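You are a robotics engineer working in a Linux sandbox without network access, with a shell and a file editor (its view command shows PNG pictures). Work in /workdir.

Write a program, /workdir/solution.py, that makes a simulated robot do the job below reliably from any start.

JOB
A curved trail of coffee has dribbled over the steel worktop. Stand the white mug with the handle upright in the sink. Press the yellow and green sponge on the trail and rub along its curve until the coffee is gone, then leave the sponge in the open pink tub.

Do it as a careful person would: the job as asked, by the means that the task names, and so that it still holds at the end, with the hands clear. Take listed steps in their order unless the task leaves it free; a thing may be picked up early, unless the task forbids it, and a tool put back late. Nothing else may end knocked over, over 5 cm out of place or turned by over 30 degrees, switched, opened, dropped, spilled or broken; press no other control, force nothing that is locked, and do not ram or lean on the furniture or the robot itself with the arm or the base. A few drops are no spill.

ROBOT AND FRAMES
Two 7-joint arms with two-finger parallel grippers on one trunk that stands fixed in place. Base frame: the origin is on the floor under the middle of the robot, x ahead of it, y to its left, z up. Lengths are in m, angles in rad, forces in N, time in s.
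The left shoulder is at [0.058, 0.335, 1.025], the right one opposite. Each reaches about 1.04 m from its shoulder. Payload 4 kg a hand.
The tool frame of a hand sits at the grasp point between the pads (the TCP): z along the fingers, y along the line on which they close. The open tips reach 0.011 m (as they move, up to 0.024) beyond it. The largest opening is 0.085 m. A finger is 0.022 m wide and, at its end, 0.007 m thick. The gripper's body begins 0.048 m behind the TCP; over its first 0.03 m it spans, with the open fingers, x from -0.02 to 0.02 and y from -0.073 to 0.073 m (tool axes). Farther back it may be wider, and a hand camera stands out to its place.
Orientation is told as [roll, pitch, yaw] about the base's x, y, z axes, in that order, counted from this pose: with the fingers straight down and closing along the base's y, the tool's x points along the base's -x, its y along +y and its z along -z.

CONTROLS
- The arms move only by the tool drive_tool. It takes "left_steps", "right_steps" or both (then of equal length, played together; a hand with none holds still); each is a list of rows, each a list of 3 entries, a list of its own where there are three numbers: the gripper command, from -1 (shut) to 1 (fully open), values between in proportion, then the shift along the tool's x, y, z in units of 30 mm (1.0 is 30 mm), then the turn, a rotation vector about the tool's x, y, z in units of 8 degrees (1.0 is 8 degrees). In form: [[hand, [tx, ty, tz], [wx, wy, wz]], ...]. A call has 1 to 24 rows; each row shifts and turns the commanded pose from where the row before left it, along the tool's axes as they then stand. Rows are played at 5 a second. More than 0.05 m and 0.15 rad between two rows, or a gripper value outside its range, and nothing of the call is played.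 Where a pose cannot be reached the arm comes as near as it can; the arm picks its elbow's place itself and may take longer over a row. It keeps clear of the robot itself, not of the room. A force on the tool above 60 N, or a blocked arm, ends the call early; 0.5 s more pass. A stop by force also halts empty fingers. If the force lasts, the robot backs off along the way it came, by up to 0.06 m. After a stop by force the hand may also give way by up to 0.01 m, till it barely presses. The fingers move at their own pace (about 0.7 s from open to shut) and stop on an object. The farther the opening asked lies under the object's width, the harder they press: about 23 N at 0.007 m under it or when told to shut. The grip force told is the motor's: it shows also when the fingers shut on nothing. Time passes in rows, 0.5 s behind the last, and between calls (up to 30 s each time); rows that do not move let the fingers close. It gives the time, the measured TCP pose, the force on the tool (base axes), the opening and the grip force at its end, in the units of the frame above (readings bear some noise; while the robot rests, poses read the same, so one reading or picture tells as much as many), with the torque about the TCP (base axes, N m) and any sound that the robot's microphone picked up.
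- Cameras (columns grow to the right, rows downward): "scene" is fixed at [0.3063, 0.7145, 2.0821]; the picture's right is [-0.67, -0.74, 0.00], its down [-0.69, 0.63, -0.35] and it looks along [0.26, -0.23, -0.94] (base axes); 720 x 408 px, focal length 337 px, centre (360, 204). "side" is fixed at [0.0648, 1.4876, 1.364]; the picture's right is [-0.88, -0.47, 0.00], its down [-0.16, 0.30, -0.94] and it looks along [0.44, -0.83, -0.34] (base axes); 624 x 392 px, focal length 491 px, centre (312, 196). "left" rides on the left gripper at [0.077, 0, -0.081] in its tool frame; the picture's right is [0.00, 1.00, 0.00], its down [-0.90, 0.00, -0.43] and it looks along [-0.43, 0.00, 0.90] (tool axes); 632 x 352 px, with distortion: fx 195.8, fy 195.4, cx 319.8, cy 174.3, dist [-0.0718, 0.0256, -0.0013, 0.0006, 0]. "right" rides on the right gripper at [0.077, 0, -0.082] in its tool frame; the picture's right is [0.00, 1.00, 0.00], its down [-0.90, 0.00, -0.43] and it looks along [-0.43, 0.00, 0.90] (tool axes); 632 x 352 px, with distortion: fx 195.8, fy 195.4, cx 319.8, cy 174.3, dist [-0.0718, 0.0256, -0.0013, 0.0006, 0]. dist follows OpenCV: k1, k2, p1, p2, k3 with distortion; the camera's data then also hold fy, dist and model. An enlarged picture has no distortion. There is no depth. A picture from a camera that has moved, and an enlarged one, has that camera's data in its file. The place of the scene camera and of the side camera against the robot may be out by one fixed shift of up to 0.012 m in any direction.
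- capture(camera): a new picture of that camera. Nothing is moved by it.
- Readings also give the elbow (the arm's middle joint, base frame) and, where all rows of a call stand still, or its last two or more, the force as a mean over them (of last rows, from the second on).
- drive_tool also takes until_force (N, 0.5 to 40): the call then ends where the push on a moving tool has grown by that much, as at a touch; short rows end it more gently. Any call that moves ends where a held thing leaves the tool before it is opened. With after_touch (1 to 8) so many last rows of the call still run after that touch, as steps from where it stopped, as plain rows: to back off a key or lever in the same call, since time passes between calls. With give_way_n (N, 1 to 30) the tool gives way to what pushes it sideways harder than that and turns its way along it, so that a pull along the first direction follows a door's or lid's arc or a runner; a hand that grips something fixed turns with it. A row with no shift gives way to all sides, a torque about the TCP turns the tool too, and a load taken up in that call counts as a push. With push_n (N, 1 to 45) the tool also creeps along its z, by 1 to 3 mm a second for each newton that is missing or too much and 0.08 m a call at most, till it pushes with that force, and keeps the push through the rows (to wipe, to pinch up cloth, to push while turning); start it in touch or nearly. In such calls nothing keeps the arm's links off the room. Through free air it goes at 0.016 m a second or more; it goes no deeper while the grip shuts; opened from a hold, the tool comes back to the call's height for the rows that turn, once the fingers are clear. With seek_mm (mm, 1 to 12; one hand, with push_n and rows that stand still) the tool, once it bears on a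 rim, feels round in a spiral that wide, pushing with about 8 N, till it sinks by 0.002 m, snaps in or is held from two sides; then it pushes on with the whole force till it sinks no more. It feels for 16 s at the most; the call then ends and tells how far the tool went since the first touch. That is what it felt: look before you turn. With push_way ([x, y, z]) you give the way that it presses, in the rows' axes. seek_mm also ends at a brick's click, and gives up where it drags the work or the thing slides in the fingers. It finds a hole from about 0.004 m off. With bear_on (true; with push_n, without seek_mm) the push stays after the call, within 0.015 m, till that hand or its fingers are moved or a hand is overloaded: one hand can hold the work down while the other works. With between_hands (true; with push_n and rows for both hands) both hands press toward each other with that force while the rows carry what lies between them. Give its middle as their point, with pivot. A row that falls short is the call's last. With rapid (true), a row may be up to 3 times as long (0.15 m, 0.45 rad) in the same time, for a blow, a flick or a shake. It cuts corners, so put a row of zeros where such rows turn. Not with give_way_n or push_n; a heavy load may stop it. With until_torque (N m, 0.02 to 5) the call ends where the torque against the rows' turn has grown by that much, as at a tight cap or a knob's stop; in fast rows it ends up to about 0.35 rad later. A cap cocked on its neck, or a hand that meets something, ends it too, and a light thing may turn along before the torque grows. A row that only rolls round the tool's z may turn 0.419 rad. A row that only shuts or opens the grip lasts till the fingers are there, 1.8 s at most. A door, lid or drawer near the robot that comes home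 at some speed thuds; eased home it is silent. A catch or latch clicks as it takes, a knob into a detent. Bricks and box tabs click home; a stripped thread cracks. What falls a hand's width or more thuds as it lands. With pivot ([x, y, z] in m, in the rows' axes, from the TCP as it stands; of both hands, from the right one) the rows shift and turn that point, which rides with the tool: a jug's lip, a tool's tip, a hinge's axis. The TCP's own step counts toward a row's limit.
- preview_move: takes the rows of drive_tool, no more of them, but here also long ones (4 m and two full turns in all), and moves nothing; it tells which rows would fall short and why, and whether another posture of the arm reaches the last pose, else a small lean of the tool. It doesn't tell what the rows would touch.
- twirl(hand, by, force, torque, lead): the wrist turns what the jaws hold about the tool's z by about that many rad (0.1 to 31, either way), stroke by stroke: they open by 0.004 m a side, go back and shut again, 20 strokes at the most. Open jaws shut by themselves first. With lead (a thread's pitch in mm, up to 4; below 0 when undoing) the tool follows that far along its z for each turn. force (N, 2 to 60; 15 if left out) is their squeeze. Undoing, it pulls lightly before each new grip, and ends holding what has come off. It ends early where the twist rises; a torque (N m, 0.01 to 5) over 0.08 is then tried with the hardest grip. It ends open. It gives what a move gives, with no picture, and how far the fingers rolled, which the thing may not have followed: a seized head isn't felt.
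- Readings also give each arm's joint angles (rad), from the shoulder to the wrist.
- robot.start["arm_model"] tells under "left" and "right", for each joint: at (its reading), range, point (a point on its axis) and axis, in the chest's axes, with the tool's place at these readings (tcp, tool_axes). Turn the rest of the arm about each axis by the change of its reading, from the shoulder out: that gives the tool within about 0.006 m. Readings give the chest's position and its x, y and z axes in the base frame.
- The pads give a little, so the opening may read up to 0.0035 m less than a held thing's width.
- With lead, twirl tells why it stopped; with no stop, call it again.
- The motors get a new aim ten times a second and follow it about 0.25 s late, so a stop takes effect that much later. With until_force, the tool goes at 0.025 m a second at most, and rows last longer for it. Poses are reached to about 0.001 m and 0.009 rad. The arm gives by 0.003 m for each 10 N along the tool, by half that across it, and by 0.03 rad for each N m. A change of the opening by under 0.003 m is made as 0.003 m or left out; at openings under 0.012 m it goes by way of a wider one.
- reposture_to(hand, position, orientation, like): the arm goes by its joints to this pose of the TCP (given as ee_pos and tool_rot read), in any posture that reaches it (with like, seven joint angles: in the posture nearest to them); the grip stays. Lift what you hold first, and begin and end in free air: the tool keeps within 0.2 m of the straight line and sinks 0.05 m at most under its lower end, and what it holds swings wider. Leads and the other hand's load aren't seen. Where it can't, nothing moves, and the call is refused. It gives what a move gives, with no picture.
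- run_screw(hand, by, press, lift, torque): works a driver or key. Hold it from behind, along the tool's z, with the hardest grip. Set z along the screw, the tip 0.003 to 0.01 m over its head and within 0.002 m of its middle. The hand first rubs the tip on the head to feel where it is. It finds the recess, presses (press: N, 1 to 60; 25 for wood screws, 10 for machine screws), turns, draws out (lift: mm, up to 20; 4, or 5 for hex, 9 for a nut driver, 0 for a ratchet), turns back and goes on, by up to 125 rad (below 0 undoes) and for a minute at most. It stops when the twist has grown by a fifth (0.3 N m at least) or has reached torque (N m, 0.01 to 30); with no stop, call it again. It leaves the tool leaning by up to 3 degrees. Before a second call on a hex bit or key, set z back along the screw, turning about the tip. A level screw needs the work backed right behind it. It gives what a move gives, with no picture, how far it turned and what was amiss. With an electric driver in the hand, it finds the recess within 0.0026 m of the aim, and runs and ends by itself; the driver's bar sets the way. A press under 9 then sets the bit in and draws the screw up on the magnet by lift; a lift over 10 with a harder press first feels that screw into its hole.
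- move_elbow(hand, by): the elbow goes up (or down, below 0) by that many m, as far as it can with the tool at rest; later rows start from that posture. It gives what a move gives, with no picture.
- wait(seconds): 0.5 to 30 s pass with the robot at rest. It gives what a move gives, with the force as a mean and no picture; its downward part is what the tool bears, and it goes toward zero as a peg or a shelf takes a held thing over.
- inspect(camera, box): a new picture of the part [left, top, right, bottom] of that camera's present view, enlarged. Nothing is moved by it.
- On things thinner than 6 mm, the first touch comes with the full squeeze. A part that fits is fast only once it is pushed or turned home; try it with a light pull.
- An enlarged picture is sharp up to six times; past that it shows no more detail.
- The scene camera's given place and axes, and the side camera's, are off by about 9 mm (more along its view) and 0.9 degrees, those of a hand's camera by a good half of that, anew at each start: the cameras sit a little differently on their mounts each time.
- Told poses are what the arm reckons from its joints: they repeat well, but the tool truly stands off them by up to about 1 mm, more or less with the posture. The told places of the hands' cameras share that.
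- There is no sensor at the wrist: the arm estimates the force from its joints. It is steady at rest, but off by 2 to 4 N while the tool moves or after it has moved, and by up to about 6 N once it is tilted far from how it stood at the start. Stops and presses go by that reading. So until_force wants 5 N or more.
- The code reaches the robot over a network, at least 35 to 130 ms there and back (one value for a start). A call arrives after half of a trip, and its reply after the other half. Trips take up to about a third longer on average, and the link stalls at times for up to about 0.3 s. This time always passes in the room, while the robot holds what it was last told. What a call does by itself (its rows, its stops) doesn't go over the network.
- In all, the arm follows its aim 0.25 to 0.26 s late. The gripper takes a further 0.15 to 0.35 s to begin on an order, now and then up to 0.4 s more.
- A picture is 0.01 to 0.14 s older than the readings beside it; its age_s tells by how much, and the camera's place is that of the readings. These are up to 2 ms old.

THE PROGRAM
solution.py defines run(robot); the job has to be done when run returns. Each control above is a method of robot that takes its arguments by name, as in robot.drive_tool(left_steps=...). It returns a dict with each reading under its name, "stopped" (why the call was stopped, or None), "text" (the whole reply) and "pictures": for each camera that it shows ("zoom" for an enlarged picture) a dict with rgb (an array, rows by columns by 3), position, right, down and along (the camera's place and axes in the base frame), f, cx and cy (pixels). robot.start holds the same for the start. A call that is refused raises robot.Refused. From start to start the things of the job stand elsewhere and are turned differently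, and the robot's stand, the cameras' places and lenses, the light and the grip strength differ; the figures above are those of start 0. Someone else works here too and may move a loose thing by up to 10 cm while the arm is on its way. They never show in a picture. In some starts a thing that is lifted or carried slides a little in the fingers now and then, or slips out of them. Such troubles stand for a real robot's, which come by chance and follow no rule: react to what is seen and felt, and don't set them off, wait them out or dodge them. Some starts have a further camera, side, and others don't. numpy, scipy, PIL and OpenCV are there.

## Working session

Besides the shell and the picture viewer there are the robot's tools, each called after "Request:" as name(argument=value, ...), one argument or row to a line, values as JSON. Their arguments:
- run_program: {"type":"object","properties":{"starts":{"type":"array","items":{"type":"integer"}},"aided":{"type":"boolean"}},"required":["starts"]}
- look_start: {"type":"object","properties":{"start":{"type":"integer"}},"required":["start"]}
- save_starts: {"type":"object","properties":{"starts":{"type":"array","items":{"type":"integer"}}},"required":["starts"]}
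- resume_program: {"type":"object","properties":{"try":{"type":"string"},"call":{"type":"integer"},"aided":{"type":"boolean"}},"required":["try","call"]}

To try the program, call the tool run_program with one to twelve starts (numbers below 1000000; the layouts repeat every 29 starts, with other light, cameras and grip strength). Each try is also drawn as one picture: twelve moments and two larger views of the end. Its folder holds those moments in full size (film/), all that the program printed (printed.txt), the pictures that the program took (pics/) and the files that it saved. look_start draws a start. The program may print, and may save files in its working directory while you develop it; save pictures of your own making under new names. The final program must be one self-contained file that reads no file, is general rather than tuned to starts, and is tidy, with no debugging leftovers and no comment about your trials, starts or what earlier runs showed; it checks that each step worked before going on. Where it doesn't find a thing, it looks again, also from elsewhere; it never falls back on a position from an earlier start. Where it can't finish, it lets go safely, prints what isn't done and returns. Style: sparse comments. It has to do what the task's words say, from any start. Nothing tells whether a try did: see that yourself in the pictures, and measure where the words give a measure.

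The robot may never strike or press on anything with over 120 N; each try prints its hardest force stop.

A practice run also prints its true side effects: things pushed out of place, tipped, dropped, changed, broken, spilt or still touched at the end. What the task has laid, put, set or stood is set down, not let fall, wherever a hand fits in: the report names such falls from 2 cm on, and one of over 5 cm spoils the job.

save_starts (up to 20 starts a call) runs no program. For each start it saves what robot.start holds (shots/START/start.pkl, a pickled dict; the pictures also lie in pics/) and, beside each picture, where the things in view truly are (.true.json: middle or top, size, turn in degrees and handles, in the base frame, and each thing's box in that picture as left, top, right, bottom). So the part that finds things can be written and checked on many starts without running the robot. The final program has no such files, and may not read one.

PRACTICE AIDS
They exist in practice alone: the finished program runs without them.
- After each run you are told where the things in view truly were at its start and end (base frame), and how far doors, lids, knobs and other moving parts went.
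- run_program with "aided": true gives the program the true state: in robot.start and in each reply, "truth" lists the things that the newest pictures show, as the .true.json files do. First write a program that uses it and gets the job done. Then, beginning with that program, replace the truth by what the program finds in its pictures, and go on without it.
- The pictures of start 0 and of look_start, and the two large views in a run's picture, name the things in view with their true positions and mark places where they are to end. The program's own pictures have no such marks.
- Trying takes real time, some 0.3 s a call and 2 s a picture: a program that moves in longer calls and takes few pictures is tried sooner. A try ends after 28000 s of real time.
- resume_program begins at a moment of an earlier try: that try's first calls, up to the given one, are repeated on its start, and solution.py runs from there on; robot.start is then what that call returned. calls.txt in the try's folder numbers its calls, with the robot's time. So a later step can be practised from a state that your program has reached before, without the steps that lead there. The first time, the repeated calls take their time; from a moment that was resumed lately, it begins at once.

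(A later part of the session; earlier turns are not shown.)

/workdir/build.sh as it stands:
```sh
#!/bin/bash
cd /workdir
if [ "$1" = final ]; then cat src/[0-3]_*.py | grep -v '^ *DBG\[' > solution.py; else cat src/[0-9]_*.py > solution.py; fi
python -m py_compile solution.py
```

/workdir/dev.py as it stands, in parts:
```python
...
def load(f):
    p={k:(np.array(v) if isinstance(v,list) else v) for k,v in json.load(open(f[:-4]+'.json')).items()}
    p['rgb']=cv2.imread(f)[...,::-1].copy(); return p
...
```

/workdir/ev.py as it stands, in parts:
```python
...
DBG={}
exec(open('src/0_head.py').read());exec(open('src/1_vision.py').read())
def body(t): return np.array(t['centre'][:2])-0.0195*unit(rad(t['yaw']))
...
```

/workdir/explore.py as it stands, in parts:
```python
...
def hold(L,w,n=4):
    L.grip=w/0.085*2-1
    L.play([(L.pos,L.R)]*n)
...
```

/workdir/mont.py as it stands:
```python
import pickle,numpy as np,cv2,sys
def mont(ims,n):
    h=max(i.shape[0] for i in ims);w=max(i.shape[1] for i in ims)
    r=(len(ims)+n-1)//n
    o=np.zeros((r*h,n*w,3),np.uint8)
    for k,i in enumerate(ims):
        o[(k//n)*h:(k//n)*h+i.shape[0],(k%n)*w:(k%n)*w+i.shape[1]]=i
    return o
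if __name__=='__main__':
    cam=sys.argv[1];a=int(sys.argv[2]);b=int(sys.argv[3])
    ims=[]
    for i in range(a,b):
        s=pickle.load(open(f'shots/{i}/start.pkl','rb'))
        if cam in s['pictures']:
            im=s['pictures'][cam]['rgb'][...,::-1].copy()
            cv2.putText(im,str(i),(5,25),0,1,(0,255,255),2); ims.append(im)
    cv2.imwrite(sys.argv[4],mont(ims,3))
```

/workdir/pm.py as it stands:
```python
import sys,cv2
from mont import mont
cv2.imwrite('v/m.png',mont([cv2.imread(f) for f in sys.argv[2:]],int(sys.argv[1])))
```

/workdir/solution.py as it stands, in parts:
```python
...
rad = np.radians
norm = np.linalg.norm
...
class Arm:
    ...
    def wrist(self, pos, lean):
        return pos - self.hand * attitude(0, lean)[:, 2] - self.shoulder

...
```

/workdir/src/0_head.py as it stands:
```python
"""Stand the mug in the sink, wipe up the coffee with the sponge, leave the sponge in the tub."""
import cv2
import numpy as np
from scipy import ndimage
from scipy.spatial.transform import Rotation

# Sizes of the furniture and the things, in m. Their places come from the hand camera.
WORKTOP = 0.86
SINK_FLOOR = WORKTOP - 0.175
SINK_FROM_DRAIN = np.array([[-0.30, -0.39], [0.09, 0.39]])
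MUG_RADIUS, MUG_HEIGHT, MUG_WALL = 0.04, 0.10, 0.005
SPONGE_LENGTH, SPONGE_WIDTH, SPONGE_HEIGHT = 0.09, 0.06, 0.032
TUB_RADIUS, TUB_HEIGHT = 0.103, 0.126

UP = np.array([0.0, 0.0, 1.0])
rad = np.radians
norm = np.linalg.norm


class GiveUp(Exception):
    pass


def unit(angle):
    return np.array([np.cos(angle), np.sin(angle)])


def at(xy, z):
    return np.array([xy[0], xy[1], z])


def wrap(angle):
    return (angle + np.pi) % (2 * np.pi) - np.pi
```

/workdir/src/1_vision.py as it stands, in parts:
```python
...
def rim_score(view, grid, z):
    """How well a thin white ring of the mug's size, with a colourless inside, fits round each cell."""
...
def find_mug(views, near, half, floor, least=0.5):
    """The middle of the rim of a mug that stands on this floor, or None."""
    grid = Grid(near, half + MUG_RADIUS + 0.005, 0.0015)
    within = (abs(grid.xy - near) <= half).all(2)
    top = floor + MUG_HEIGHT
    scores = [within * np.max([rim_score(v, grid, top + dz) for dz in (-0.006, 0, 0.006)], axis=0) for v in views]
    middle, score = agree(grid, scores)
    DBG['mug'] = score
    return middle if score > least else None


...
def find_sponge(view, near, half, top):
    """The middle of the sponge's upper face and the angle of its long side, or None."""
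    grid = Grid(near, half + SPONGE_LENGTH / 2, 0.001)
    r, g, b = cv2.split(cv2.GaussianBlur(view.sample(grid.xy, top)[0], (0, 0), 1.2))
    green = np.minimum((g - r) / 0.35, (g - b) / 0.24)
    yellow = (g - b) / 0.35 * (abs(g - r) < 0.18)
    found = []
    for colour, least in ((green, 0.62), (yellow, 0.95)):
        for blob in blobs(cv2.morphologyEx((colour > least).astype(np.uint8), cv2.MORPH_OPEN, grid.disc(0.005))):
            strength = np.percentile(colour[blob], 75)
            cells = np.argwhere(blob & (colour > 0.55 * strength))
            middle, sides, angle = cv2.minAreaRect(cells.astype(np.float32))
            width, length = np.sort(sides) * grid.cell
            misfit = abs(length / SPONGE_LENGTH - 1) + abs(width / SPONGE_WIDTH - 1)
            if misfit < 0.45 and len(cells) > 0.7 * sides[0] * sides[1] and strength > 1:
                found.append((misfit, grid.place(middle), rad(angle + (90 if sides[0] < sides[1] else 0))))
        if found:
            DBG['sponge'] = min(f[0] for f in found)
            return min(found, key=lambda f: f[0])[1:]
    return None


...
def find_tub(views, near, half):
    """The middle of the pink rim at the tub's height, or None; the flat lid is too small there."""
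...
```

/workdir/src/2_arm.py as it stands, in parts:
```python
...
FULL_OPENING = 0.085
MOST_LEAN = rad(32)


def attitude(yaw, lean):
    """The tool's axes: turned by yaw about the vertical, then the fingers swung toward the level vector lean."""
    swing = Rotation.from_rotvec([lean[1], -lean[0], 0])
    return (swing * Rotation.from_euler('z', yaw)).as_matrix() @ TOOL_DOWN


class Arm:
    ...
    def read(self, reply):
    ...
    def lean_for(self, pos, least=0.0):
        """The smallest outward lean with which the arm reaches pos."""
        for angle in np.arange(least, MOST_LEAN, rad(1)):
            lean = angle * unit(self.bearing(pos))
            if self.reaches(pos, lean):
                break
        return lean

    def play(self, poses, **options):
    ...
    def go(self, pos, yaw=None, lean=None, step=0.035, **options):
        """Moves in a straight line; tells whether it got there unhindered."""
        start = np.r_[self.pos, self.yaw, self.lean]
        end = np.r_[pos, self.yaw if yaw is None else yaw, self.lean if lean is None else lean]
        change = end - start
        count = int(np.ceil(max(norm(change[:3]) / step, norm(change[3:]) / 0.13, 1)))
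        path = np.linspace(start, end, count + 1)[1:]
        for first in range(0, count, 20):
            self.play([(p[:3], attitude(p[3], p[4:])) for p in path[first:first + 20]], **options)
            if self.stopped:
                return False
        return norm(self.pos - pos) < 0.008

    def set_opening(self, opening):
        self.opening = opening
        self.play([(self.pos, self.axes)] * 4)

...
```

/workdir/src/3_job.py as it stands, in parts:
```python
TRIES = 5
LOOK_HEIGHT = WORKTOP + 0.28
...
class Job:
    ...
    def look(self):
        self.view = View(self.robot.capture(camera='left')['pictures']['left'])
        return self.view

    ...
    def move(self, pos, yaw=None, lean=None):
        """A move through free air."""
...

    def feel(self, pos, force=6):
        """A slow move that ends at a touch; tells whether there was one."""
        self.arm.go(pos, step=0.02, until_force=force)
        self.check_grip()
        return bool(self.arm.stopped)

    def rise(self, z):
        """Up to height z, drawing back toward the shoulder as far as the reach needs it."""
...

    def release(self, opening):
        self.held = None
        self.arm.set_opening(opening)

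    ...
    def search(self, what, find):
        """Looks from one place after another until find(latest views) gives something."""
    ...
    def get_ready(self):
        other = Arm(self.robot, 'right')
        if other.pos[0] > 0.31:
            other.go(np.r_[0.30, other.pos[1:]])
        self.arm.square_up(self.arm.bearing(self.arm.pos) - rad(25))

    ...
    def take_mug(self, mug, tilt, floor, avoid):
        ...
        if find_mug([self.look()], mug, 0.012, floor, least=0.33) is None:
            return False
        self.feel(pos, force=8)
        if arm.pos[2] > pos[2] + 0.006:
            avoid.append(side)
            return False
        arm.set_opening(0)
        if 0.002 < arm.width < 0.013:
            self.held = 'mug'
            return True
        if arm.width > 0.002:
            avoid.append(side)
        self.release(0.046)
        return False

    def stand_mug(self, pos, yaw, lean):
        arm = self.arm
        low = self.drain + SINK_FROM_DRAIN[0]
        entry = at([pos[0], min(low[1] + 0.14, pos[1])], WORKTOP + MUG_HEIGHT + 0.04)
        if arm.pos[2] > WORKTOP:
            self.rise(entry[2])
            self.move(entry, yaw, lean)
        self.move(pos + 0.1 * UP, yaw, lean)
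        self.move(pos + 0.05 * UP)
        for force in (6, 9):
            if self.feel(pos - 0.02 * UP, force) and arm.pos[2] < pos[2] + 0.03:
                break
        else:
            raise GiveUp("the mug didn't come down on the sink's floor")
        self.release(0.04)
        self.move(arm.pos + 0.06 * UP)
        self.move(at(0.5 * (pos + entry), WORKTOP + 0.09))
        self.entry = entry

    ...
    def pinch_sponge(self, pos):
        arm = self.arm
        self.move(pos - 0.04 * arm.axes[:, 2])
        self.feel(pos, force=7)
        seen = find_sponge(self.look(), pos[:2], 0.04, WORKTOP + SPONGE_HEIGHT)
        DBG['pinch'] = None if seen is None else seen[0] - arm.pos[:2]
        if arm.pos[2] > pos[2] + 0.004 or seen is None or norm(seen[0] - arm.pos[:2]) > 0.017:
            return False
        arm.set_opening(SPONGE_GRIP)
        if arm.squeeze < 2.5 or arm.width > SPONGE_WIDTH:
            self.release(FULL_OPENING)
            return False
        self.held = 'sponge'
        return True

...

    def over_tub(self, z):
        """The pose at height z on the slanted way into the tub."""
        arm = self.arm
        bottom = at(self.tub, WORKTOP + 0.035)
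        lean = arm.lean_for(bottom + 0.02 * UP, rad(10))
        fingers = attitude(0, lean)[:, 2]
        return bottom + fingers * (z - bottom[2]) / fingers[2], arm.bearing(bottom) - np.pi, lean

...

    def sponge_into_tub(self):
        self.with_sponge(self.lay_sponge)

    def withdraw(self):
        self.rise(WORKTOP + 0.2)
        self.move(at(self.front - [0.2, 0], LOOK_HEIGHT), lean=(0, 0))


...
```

```bash
cd /workdir && for s in 17 3 14; do echo == $s; grep -n -A100 -m1 lay_sponge runs/007_start$s/log.txt | cut -c1-200; done; echo == 9; grep -A22 -m1 take_sponge runs/007_start9/log.txt | cut -c1-200; grep -h parts runs/007*/log.txt
```

```text
== 17
86:lay_sponge/move 125.5 [0.746 0.119 1.078] -178 [21. -7.] w 0.0417 6.4 e0.01 Fz -0.2  
87-lay_sponge/move 126.7 [0.759 0.086 1.077] -199 [23. -8.] w 0.0417 5.7 e0.02 Fz 0.5  
88-   pic 16 
89-       tub 0.789
90-lay_sponge/move 128.4 [0.766 0.075 1.041] -200 [21. -7.] w 0.0417 6.0 e0.02 Fz -1.7  
91-   pic 17 
92-       tub 0.805
93-lay_sponge/move 129.7 [0.766 0.073 1.036] -200 [21. -7.] w 0.0417 5.7 e0.02 Fz -1.9  
94-lay_sponge/feel 135.4 [0.808 0.061 0.926] -200 [21. -7.] w 0.0417 6.5 e0.02 Fz -0.5 stopped in row 7 (left hand): TOUCH 
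95-lay_sponge/move 137.2 [0.752 0.08  1.076] -200 [21. -8.] w 0.0417 6.2 e0.02 Fz 0.5  
96-lay_sponge/move 138.0 [0.752 0.081 1.076] -200 [21. -7.] w 0.0417 6.4 e0.02 Fz 0.2  
97-   pic 18 
98-       tub 0.824
99-lay_sponge/move 139.5 [0.764 0.075 1.04 ] -200 [21. -8.] w 0.0417 6.4 e0.02 Fz 0.0  
100-   pic 19 
101-       tub 0.805
102-lay_sponge/move 141.0 [0.768 0.073 1.036] -200 [21. -7.] w 0.0417 6.0 e0.02 Fz -1.9  
103-lay_sponge/feel 147.1 [0.812 0.058 0.925] -200 [20. -7.] w 0.0417 6.0 e0.01 Fz 0.7 stopped in row 8 (left hand): TOUCH 
104-lay_sponge/move 148.9 [0.751 0.08  1.074] -200 [21. -7.] w 0.0417 6.0 e0.02 Fz -0.7  
105-rise/move 149.7 [0.751 0.08  1.076] -200 [21. -7.] w 0.0417 6.0 e0.02 Fz 0.0  
106-lay_sponge/move 150.5 [0.753 0.079 1.076] -200 [21. -8.] w 0.0417 6.0 e0.02 Fz -1.9  
107-   pic 20 
108-       tub 0.818
109-lay_sponge/move 152.0 [0.766 0.073 1.042] -200 [21. -8.] w 0.0417 6.5 e0.02 Fz -1.0  
110-   pic 21 
111-       tub 0.801
112-lay_sponge/move 153.3 [0.767 0.074 1.037] -200 [22. -8.] w 0.0417 5.5 e0.02 Fz -3.3  
113-lay_sponge/feel 159.2 [0.81  0.058 0.927] -200 [22. -8.] w 0.0417 6.2 e0.01 Fz 1.2 stopped in row 7 (left hand): TOUCH 
114-lay_sponge/move 161.1 [0.751 0.08  1.076] -200 [22. -8.] w 0.0417 6.0 e0.02 Fz -1.9  
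115-rise/move 161.9 [0.751 0.08  1.076] -200 [22. -8.] w 0.0417 6.1 e0.02 Fz -1.9  
116-lay_sponge/move 162.7 [0.751 0.08  1.076] -200 [22. -8.] w 0.0417 6.4 e0.02 Fz -1.8  
117-   pic 22 
118-       tub 0.804
119-lay_sponge/move 164.3 [0.767 0.074 1.041] -200 [22. -7.] w 0.0417 6.2 e0.01 Fz 0.0  
120-   pic 23 
121-       tub 0.79
122-lay_sponge/move 165.7 [0.768 0.073 1.036] -200 [22. -8.] w 0.0417 5.8 e0.02 Fz -0.4  
123-lay_sponge/feel 171.7 [0.814 0.057 0.927] -200 [22. -8.] w 0.0417 6.6 e0.01 Fz 0.9 stopped in row 8 (left hand): TOUCH 
124-lay_sponge/move 173.5 [0.751 0.078 1.074] -200 [22. -8.] w 0.0417 5.7 e0.01 Fz -1.3  
125-rise/move 174.3 [0.751 0.078 1.076] -200 [22. -8.] w 0.0417 6.3 e0.01 Fz -1.5  
126-lay_sponge/move 175.1 [0.753 0.079 1.075] -200 [21. -8.] w 0.0417 6.4 e0.01 Fz -2.2  
127-   pic 24 
128-       tub 0.811
129-lay_sponge/move 176.6 [0.768 0.073 1.042] -200 [21. -8.] w 0.0417 6.2 e0.01 Fz -1.1  
130-   pic 25 
131-       tub 0.797
132-lay_sponge/move 177.9 [0.77  0.071 1.037] -200 [23. -8.] w 0.0417 6.1 e0.02 Fz -0.4  
133-lay_sponge/feel 184.1 [0.82  0.053 0.927] -200 [22. -8.] w 0.0417 6.1 e0.01 Fz 1.9 stopped in row 8 (left hand): TOUCH 
134-lay_sponge/move 185.9 [0.752 0.077 1.075] -200 [23. -8.] w 0.0417 6.0 e0.01 Fz -0.7  
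135-withdraw/move 189.7 [0.436 0.33  1.139] -200 [-0.  0.] w 0.0417 5.9 e0.01 Fz -1.0  
== 3
100:lay_sponge/move 146.4 [0.744 0.109 1.08 ] -184 [20. -7.] w 0.0389 5.7 e0.00 Fz -0.8  
101-lay_sponge/move 147.4 [0.754 0.088 1.075] -199 [22. -7.] w 0.0389 6.2 e0.01 Fz -0.8  
102-   pic 18 
103-       tub 0.791
104-lay_sponge/move 149.0 [0.77  0.074 1.042] -200 [23. -8.] w 0.0389 6.0 e0.01 Fz -0.7  
105-   pic 19 
106-       tub 0.745
107-lay_sponge/move 150.3 [0.772 0.07  1.036] -200 [23. -8.] w 0.0389 5.2 e0.01 Fz 1.6  
108-lay_sponge/feel 157.8 [0.832 0.049 0.898] -200 [23. -8.] w 0.0391 7.5 e0.01 Fz 3.7 stopped in row 9 (left hand): TOUCH 
109-release/set_opening 160.1 [0.832 0.048 0.897] -200 [23. -8.] w 0.0704 0.0 e0.01 Fz -1.2  
110-lay_sponge/move 162.1 [0.754 0.077 1.073] -200 [22. -8.] w 0.0704 0.1 e0.01 Fz -0.2  
111-   pic 20 
112-       sponge 0.007
113-withdraw/move 166.0 [0.435 0.33  1.141] -200 [0. 0.] w 0.0704 0.1 e0.00 Fz -1.7  
== 14
95:lay_sponge/move 129.9 [0.724 0.106 1.078] -185 [13. -5.] w 0.0425 7.1 e0.01 Fz -0.6  
96-lay_sponge/move 130.9 [0.737 0.085 1.076] -201 [14. -5.] w 0.0425 7.2 e0.01 Fz -1.6  
97-   pic 17 
98-       tub 0.773
99-lay_sponge/move 132.2 [0.743 0.065 1.041] -201 [14. -5.] w 0.0425 7.4 e0.01 Fz -0.6  
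100-   pic 18 
101-       tub 0.745
102-lay_sponge/move 133.4 [0.746 0.065 1.036] -201 [14. -6.] w 0.0425 7.3 e0.01 Fz 0.1  
103-lay_sponge/feel 140.5 [0.782 0.05  0.89 ] -201 [14. -6.] w 0.0425 7.4 e0.01 Fz 1.9 stopped in row 9 (left hand): TOUCH 
104-release/set_opening 142.5 [0.782 0.05  0.889] -201 [14. -6.] w 0.0703 0.1 e0.01 Fz -0.4  
105-lay_sponge/move 144.4 [0.735 0.07  1.076] -201 [14. -6.] w 0.0703 0.0 e0.01 Fz -1.1  
106-   pic 19 
107-       sponge 0.009
108-withdraw/move 147.7 [0.438 0.336 1.14 ] -202 [ 0. -0.] w 0.0703 0.0 e0.00 Fz -0.1  
== 9
take_sponge/move 48.3 [0.656 0.383 0.982] -46 [ 0. -0.] w 0.0851 0.1 e0.02 Fz 1.3  
   pic 9 
       sponge 0.255
take_sponge/move 49.3 [0.654 0.389 0.93 ] -45 [ 0. -0.] w 0.0851 0.0 e0.02 Fz 1.0  
   pic 10 
       sponge 0.341
pinch_sponge/move 50.2 [0.657 0.389 0.931] -45 [ 0. -0.] w 0.0851 0.1 e0.02 Fz -0.1  
pinch_sponge/feel 52.4 [0.657 0.387 0.891] -45 [ 0. -0.] w 0.0851 0.0 e0.02 Fz -0.1  
   pic 11 
       pinch None
rise/move 53.8 [0.657 0.387 1.021] -45 [ 0. -0.] w 0.0851 0.0 e0.02 Fz -1.2  
look_from/move 55.4 [0.576 0.418 1.139] -9 [5. 1.] w 0.0851 0.1 e0.00 Fz -0.4  
   pic 12 
       sponge 0.161
take_sponge/move 58.0 [0.655 0.384 0.982] -45 [-0.  0.] w 0.0851 0.1 e0.02 Fz -0.2  
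   pic 13 
       sponge 0.255
take_sponge/move 59.8 [0.655 0.389 0.929] -45 [-0.  0.] w 0.0851 0.1 e0.02 Fz 0.5  
   pic 14 
       sponge 0.333
pinch_sponge/move 60.7 [0.657 0.387 0.931] -45 [-0.  0.] w 0.0851 0.1 e0.02 Fz -0.6  
pinch_sponge/feel 62.9 [0.657 0.387 0.891] -45 [-0.  0.] w 0.0851 0.1 e0.02 Fz 1.9  
   pic 15 
       parts [0.04  0.043 0.043 0.044]
       parts [0.002 0.011 0.019 0.018]
       parts [0.005 0.001 0.006 0.002]
       parts [ 0.003 -0.001  0.005  0.003]
       parts [0.04  0.047 0.043 0.042]
       parts [0.006 0.018 0.019 0.014]
       parts [ 0.007  0.001  0.004 -0.002]
       parts [ 0.007  0.002  0.004 -0.003]
       parts [0.04  0.044 0.057 0.048]
       parts [0.002 0.016 0.026 0.024]
       parts [0.003 0.005 0.014 0.012]
       parts [0.002 0.005 0.012 0.008]
       parts [0.036 0.045 0.036 0.037]
       parts [0.004 0.008 0.011 0.015]
       parts [0.001 0.002 0.007 0.011]
       parts [0.018 0.034 0.049 0.052]
       parts [0.004 0.012 0.02  0.015]
       parts [0.005 0.004 0.013 0.016]
       parts [0.037 0.038 0.046 0.047]
       parts [-0.001  0.006  0.01   0.009]
       parts [ 0.008  0.004  0.001 -0.   ]
       parts [0.037 0.044 0.046 0.048]
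       parts [0.005 0.011 0.017 0.017]
       parts [0.004 0.001 0.007 0.004]
       parts [0.003 0.001 0.007 0.003]
```

```bash
cd /workdir && ls runs/007_start17/film/ && python pm.py 2 $(ls runs/007_start17/pics/*left.png | sed -n '12,13p;17,18p') $(ls runs/007_start9/pics/*left.png | sed -n '11,12p'); sed -n 45,70p runs/007_start17/log.txt | cut -c1-150
```

```text
00_0s.png
01_16s.png
02_37s.png
03_48s.png
04_63s.png
05_74s.png
06_92s.png
07_105s.png
08_117s.png
09_135s.png
10_172s.png
11_190s.png
take_sponge/move 57.0 [0.777 0.374 0.931] -90 [7. 1.] w 0.0852 0.1 e0.03 Fz -0.7  
   pic 10 
       sponge 0.0
pinch_sponge/move 57.9 [0.777 0.377 0.931] -90 [7. 1.] w 0.0852 0.0 e0.03 Fz -0.6  
pinch_sponge/feel 60.1 [0.782 0.376 0.89 ] -90 [7. 1.] w 0.0852 0.1 e0.03 Fz -0.4  
   pic 11 
       sponge 0.044
       pinch [-0.     0.003]
pinch_sponge/set_opening 63.1 [0.782 0.376 0.894] -90 [7. 0.] w 0.042 7.2 e0.03 Fz 3.5  
       trail 0.006
rise/move 64.2 [0.772 0.375 0.946] -90 [7. 0.] w 0.0417 5.6 e0.03 Fz -2.3  
look_at_trail/move 66.4 [0.655 0.324 1.1  ] -36 [0. 0.] w 0.0417 5.9 e0.02 Fz -1.0  
   pic 12 
       trail 0.006
rub/move 68.4 [0.576 0.282 0.923] -36 [0. 0.] w 0.0417 6.2 e0.04 Fz -0.4  
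rub/feel 70.5 [0.577 0.282 0.898] -36 [0. 0.] w 0.0417 6.3 e0.03 Fz 2.7 stopped in row 2 (left hand): TOUCH 
wipe/rub 73.9 [0.577 0.285 0.89 ] -36 [0. 1.] w 0.0423 7.9 e0.02 Fz 6.1  
wipe/rub 77.3 [0.576 0.28  0.888] -36 [-0.  0.] w 0.0428 7.8 e0.01 Fz 10.0  
wipe/rub 80.7 [0.576 0.282 0.888] -36 [0. 0.] w 0.0428 8.7 e0.00 Fz 9.0  
rise/move 82.5 [0.575 0.278 0.944] -36 [-0. -0.] w 0.0417 5.5 e0.00 Fz -0.5  
look_at_trail/move 84.5 [0.656 0.326 1.1  ] -36 [ 0. -0.] w 0.0417 6.1 e0.00 Fz -0.5  
   pic 13 
       parts [0.018 0.034 0.049 0.052]
rub/move 86.5 [0.575 0.281 0.922] -36 [ 0. -0.] w 0.0417 5.4 e0.00 Fz -1.5  
rub/feel 88.6 [0.576 0.281 0.895] -36 [ 0. -0.] w 0.042 6.8 e0.00 Fz 2.3 stopped in row 2 (left hand): TOUCH 
wipe/rub 92.0 [0.576 0.285 0.888] -36 [0. 0.] w 0.0423 7.5 e0.01 Fz 8.2  
```

View /workdir/v/m.png

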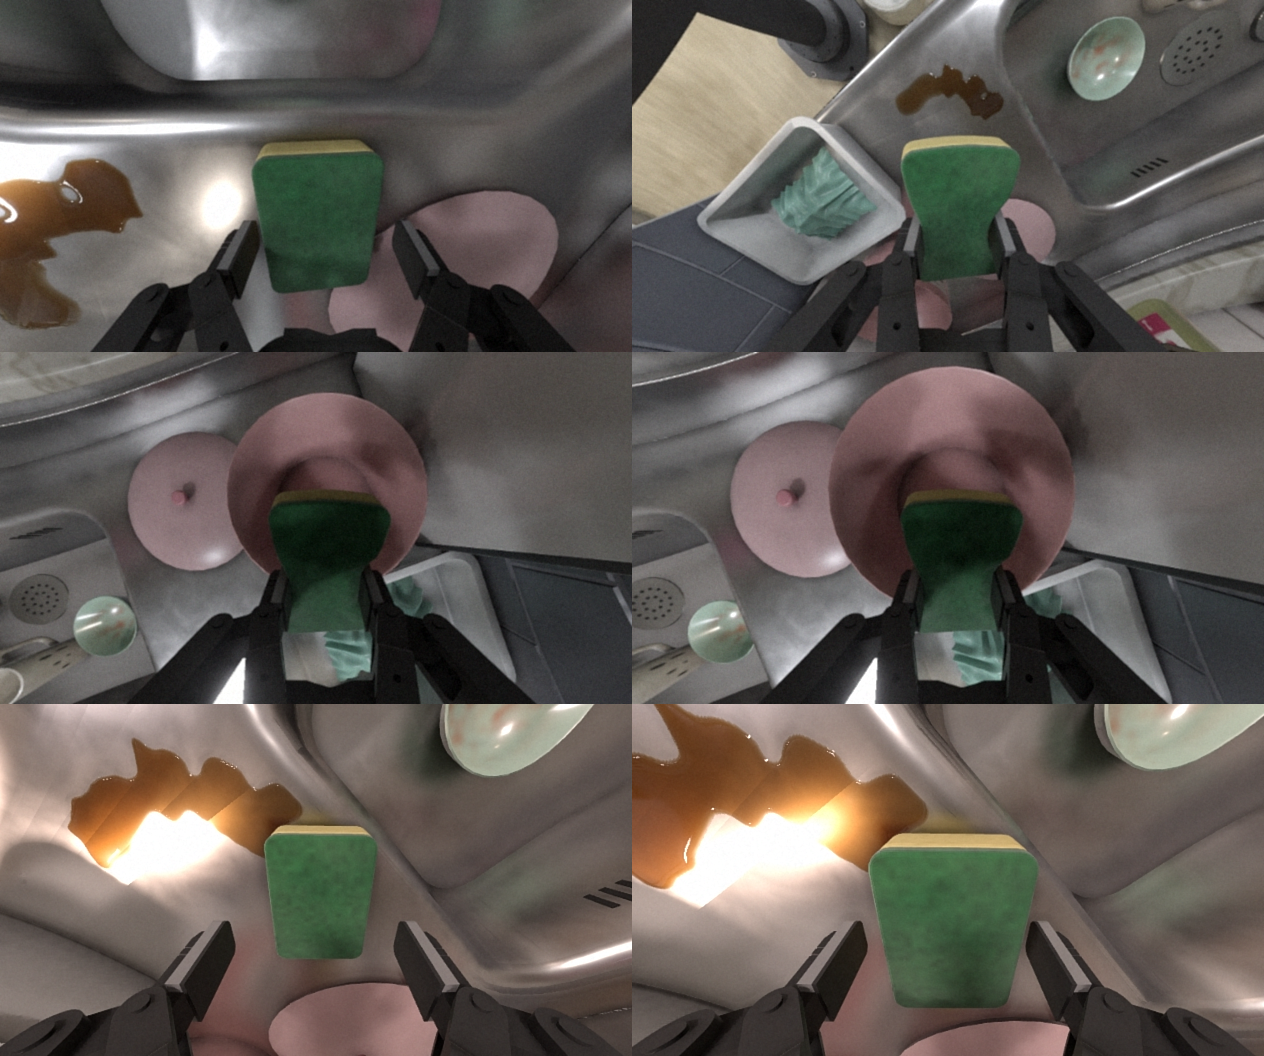

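```bash
cd /workdir && cat > t3.py <<'E'
import os,sys,pickle,glob,re,json
os.chdir('/tmp'); sys.path.insert(0,'/workdir')
from solution import *
os.chdir('/workdir')
class R: pass
r=R(); r.start=pickle.load(open('shots/0/start.pkl','rb'))
a=Arm(r,'left'); print(a.shoulder,a.upper_arm,a.forearm,a.hand); print(r.start['arm_model']['left']['range'])
for s in (1,10,16,25,17,3,14):
    o=[]
    for l in open(f'runs/007_start{s}/log.txt'):
        m=re.match(r'(\S+) [\d.]+ \[(.*?)\] (-?\d+) \[(.*?)\]',l)
        if m:
            p=np.array(m[2].split(),float); le=rad(np.array(m[4].split(),float))
            g=a.upper_arm+a.forearm-norm(a.wrist(p,le))
            if g<0.024: o.append('%s %.0f'%(m[1][:3]+m[1].split('/')[-1][:4],g*1000))
    print(s,o)
S=set()
for f in glob.glob('shots/*/pics/*scene*.true.json')+glob.glob('shots/*/*scene*.true.json'):
    d=json.load(open(f)); d=d if isinstance(d,list) else d.get('things',d)
    for t in d:
        if t['name'] in('sponge','mug','washing tub'): S.add((t['name'],tuple(t['size'])))
print(sorted(S))
E
python t3.py
```

```text
[0.058 0.335 1.025] 0.42075491678648275 0.3144533828725651 0.3095006623579342
[[-3.05433, 3.05433], [-2.19911, 2.19911], [-3.05433, 3.05433], [0.03491, 2.53073], [-3.05433, 3.05433], [-2.04204, 2.04204], [-3.05433, 3.05433]]
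1 ['stamove 16', 'stamove 23', 'stafeel 23', 'relset_ 23', 'stamove 17', 'takmove 12', 'takmove 24', 'pinmove 23', 'rismove 19', 'laymove -1', 'laymove -4', 'movrais -4', 'laymove -5', 'movrais -3', 'laymove -2', 'movrais -2']
10 ['stamove 14', 'stamove 22', 'stamove 20', 'laymove -2']
16 ['stamove 16', 'stamove 24', 'stafeel 24', 'stamove 17', 'laymove 6', 'laymove -4', 'laymove -5', 'laymove -5', 'layfeel 15', 'relset_ 11', 'laymove -5', 'movrais -5', 'laymove -2', 'movrais -2', 'laymove -2', 'movrais -2', 'rismove 6']
25 ['stamove 14', 'stamove 22', 'stamove 19', 'takmove 14', 'rismove 24', 'laymove -2']
17 ['stamove 24', 'takmove 18', 'takmove 20', 'pinmove 20', 'rismove 20', 'loomove 24', 'layfeel 18', 'layfeel 21']
3 ['takmove 20', 'pinmove 23', 'rismove 18', 'layfeel 20', 'relset_ 20']
14 ['getget_ -211', 'getget_ -179', 'stamove 16', 'stamove 23', 'takmove 15', 'takmove 24', 'pinmove 23', 'rismove 18', 'laymove 13', 'laymove 2', 'laymove 6', 'laymove 8', 'layfeel 19', 'relset_ 19', 'laymove 0']Traceback (most recent call last):
  File "/workdir/t3.py", line 21, in <module>
    if t['name'] in('sponge','mug','washing tub'): S.add((t['name'],tuple(t['size'])))
                                                                          ~^^^^^^^^
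KeyError: 'size'
```

```bash
cd /workdir && python - <<'E'
p='src/1_vision.py'; s=open(p).read()
s=s.replace('''            misfit = abs(length / SPONGE_LENGTH - 1) + abs(width / SPONGE_WIDTH - 1)
            if misfit < 0.45 and len''','''            long, wide = np.log([length / SPONGE_LENGTH, width / SPONGE_WIDTH] + np.array(1e-3))
            misfit = abs(long - wide) + abs(long + wide) / 2 * distance / (distance + 0.06)
            if misfit < 0.3 and len''')
s=s.replace('''    found = []
    for colour, least''','''    distance = abs(view.camera['position'][2] - top)
    found = []
    for colour, least''')
s=s.replace("long, wide = np.log([length / SPONGE_LENGTH, width / SPONGE_WIDTH] + np.array(1e-3))","long, wide = np.log(length / SPONGE_LENGTH), np.log(width / SPONGE_WIDTH)")
s=s.replace("width, length = np.sort(sides) * grid.cell","width, length = (np.sort(sides) + 1) * grid.cell")
s=s.replace('''    scores = [within * np.max([rim_score(v, grid, top + dz) for dz in (-0.006, 0, 0.006)], axis=0) for v in views]''',
'''    heights = top + np.linspace(-0.012, 0.012, 5 if half < 0.15 else 3)
    scores = [within * np.max([rim_score(v, grid, z) for z in heights], axis=0) for v in views]''')
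s=s.replace('''    top = floor + MUG_HEIGHT
    heights = top + np.linspace(-0.012, 0.012, 5 if half < 0.15 else 3)''','''    heights = floor + MUG_HEIGHT + 0.006 * (np.arange(-2, 3) if half < 0.15 else np.arange(-1, 2))''')
open(p,'w').write(s)

p='src/2_arm.py'; s=open(p).read()
a=s.index("        start = np.r_[self.pos"); b=s.index("    def set_opening")
s=s[:a]+'''        end = np.r_[pos, self.yaw if yaw is None else yaw, self.lean if lean is None else lean]
        for _ in range(6):
            start = np.r_[self.pos, self.yaw, self.lean]
            count = int(np.ceil(max(norm((end - start)[:3]) / step, norm((end - start)[3:]) / 0.13, 1)))
            path = np.linspace(start, end, count + 1)[1:MOST_ROWS + 1]
            self.play([(p[:3], attitude(p[3], p[4:])) for p in path], **options)
            if self.stopped or count <= MOST_ROWS:
                break
        return not self.stopped and norm(self.pos - pos) < 0.008

'''+s[b:]
s=s.replace("MOST_LEAN = rad(32)\n","MOST_LEAN = rad(32)\nMOST_ROWS = 24\n")
open(p,'w').write(s)

p='src/3_job.py'; s=open(p).read()
a=s.index("    def over_tub"); b=s.index("    def sponge_into_tub")
s=s[:a]+'''    def over_tub(self, z, outward=0.0):
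        """The pose at height z on the slanted way into the tub."""
        arm = self.arm
        bearing = arm.bearing(self.tub)
        slope = np.tan(norm(arm.lean_for(at(self.tub, WORKTOP + 0.045), rad(10))))
        pos = at(self.tub + (outward - 0.01 + slope * (WORKTOP + 0.08 - z)) * unit(bearing), z)
        return pos, bearing - np.pi, arm.lean_for(pos, np.arctan(slope))

    def line_up_over_tub(self):
        rim = WORKTOP + TUB_HEIGHT
        for _ in range(TRIES):
            self.rise(rim + 0.09)
            for z in (rim + 0.09, rim + 0.06):
                self.move(*self.over_tub(z))
                expected, seen = self.tub, find_tub([self.look()], self.tub, 0.12)
                self.tub = self.search('tub', lambda v: find_tub(v[:1], expected, 0.25)) if seen is None else seen
                if seen is None or norm(seen - expected) > 0.025:
                    break
            else:
                return
        raise GiveUp("the tub doesn't stay in place")

    def lay_sponge(self):
        """An early touch is the hand's body on the near rim, so the next attempt goes in farther out."""
        arm = self.arm
        rim = WORKTOP + TUB_HEIGHT
        for outward, highest in ((0, 0.055), (0.012, 0.06), (0.006, 0.072), (0.02, 0.072), (-0.01, 0.072)):
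            self.line_up_over_tub()
            self.move(*self.over_tub(rim + 0.055, outward))
            self.feel(*self.over_tub(WORKTOP + 0.025, outward))
            if arm.pos[2] < WORKTOP + highest:
                self.release(SPONGE_WIDTH + 0.01)
            self.move(*self.over_tub(rim + 0.09, outward))
            if not self.held:
                if find_sponge(self.look(), self.tub, 0.08, WORKTOP + SPONGE_HEIGHT + 0.005) is None:
                    raise Lost
                return
        raise GiveUp("the sponge couldn't be laid in the tub")

'''+s[b:]
s=s.replace('''    def feel(self, pos, force=6):
        """A slow move that ends at a touch; tells whether there was one."""
        self.arm.go(pos, step=0.02, until_force=force)''','''    def feel(self, pos, yaw=None, lean=None, force=6):
        """A slow move that ends at a touch; tells whether there was one."""
        self.arm.go(pos, yaw, lean, step=0.02, until_force=force)''')
s=s.replace("self.feel(pos - 0.02 * UP, force)","self.feel(pos - 0.02 * UP, force=force)")
s=s.replace("self.held = 'mug'\n","self.hold('mug')\n").replace("self.held = 'sponge'\n","self.hold('sponge')\n")
s=s.replace('''    def release(self, opening):''','''    def hold(self, thing):
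        self.held, self.taken_from = thing, (self.arm.pos, self.arm.yaw, self.arm.lean)

    def release(self, opening):''')
a=s.index("    def withdraw")
s=s[:a]+'''    def put_back(self):
        pos, yaw, lean = self.taken_from
        self.rise(WORKTOP + 0.18)
        self.move(pos + 0.05 * UP, yaw, lean)
        self.feel(pos - 0.02 * UP)
        self.release(self.arm.width + 0.032)

    def withdraw(self):
        with suppress(GiveUp, Lost, self.robot.Refused):
            if self.held:
                self.put_back()
        with suppress(GiveUp, Lost, self.robot.Refused):
            self.rise(WORKTOP + 0.2)
            self.move(at(self.front - [0.2, 0], LOOK_HEIGHT), lean=(0, 0))


def run(robot):
    job = Job(robot)
    steps = [('the mug into the sink', job.mug_into_sink), ('wiping up the coffee', job.wipe_trail),
             ('the sponge into the tub', job.sponge_into_tub)]
    try:
        job.get_ready()
        while steps:
            steps[0][1]()
            steps.pop(0)
    except (GiveUp, robot.Refused) as trouble:
        print(f"Not done: {', '.join(name for name, _ in steps)} ({trouble}).")
    job.withdraw()
'''
open(p,'w').write(s)
p='src/0_head.py'; s=open(p).read()
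s=s.replace("import cv2\n","from contextlib import suppress\n\nimport cv2\n",1)
open(p,'w').write(s)
E
./build.sh; python ev.py sponge | cut -c1-200 | tail -4
cat > sm.py <<'E'
# one-line digest per run folder
import sys,glob,re
for d in sorted(glob.glob(f'runs/{sys.argv[1]}_*'),key=lambda d:int(d.split('start')[1])):
    L=open(d+'/log.txt').read().split('\n'); o=[d.split('start')[1]]
    def vals(k): return [l.split()[1] for l in L if l.strip().startswith(k+' ')]
    def z(k): return [re.search(r'\[(.*?)\]',l)[1].split()[2] for l in L if l.startswith(k)]
    o+=['mug',','.join(v[1:4] for v in vals('mug')),'grip',','.join(re.search(r' w (\S+)',l)[1][3:] for l in L if l.startswith('take_mug/set_op')),'set',','.join(z('stand_mug/feel')),'spg',','.join(v[1:4] for v in vals('sponge'))]
    o+=['stain',','.join('%.0f'%(1000*max(map(float,l.split('[')[1].strip(']').split()))) for l in L if l.strip().startswith('parts')),'tub',','.join(v[1:4] for v in vals('tub')),'lay',','.join(z('lay_sponge/feel'))]
    o+=['elb%d'%sum('raise_elbow' in l for l in L)]+['LOST '+v for v in vals('lost')]+list({l.split('[',3)[-1][:60] for l in L if l.rstrip().endswith("']") or l.rstrip().endswith('"]')})
    print(' '.join(o))
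E
```

```text
start5 | s1 0.10 -4,-6 a0 | s2 0.11 -2,-2 a-1 | s3 0.11 -5,-5 a-1 | spre 0.08 -4,-0 a0 | sup 0.08 -4,0 a1 | mpre 0.09 2,2 a0 | b2 0.08 1,1 a0 | t0 None
start6 | s1 0.11 -6,3 a0 | s2 0.12 -8,4 a0 | s3 0.11 -8,4 a0 | spre 0.07 3,5 a0 | sup 0.08 3,7 a1 | mpre 0.10 6,1 a0 | b2 0.06 5,-4 a0 | t0 None
start8 | s1 0.07 -4,-6 a0 | s2 0.08 -5,-9 a-0 | s3 0.08 -5,-6 a0 | spre 0.05 -4,1 a-0 | sup 0.11 -4,7 a-1 | mpre 0.06 -4,-1 a-1 | b2 0.03 1,1 a-0 | t0 None
start9 | s1 0.09 -3,-6 a-0 | s2 0.11 -4,1 a-0 | s3 0.10 -3,-5 a-0 | spre 0.12 -1,-1 a0 | sup 0.15 -1,-3 a0 | mpre 0.11 5,9 a-0 | b2 0.10 8,2 a-0 | t0 None
```

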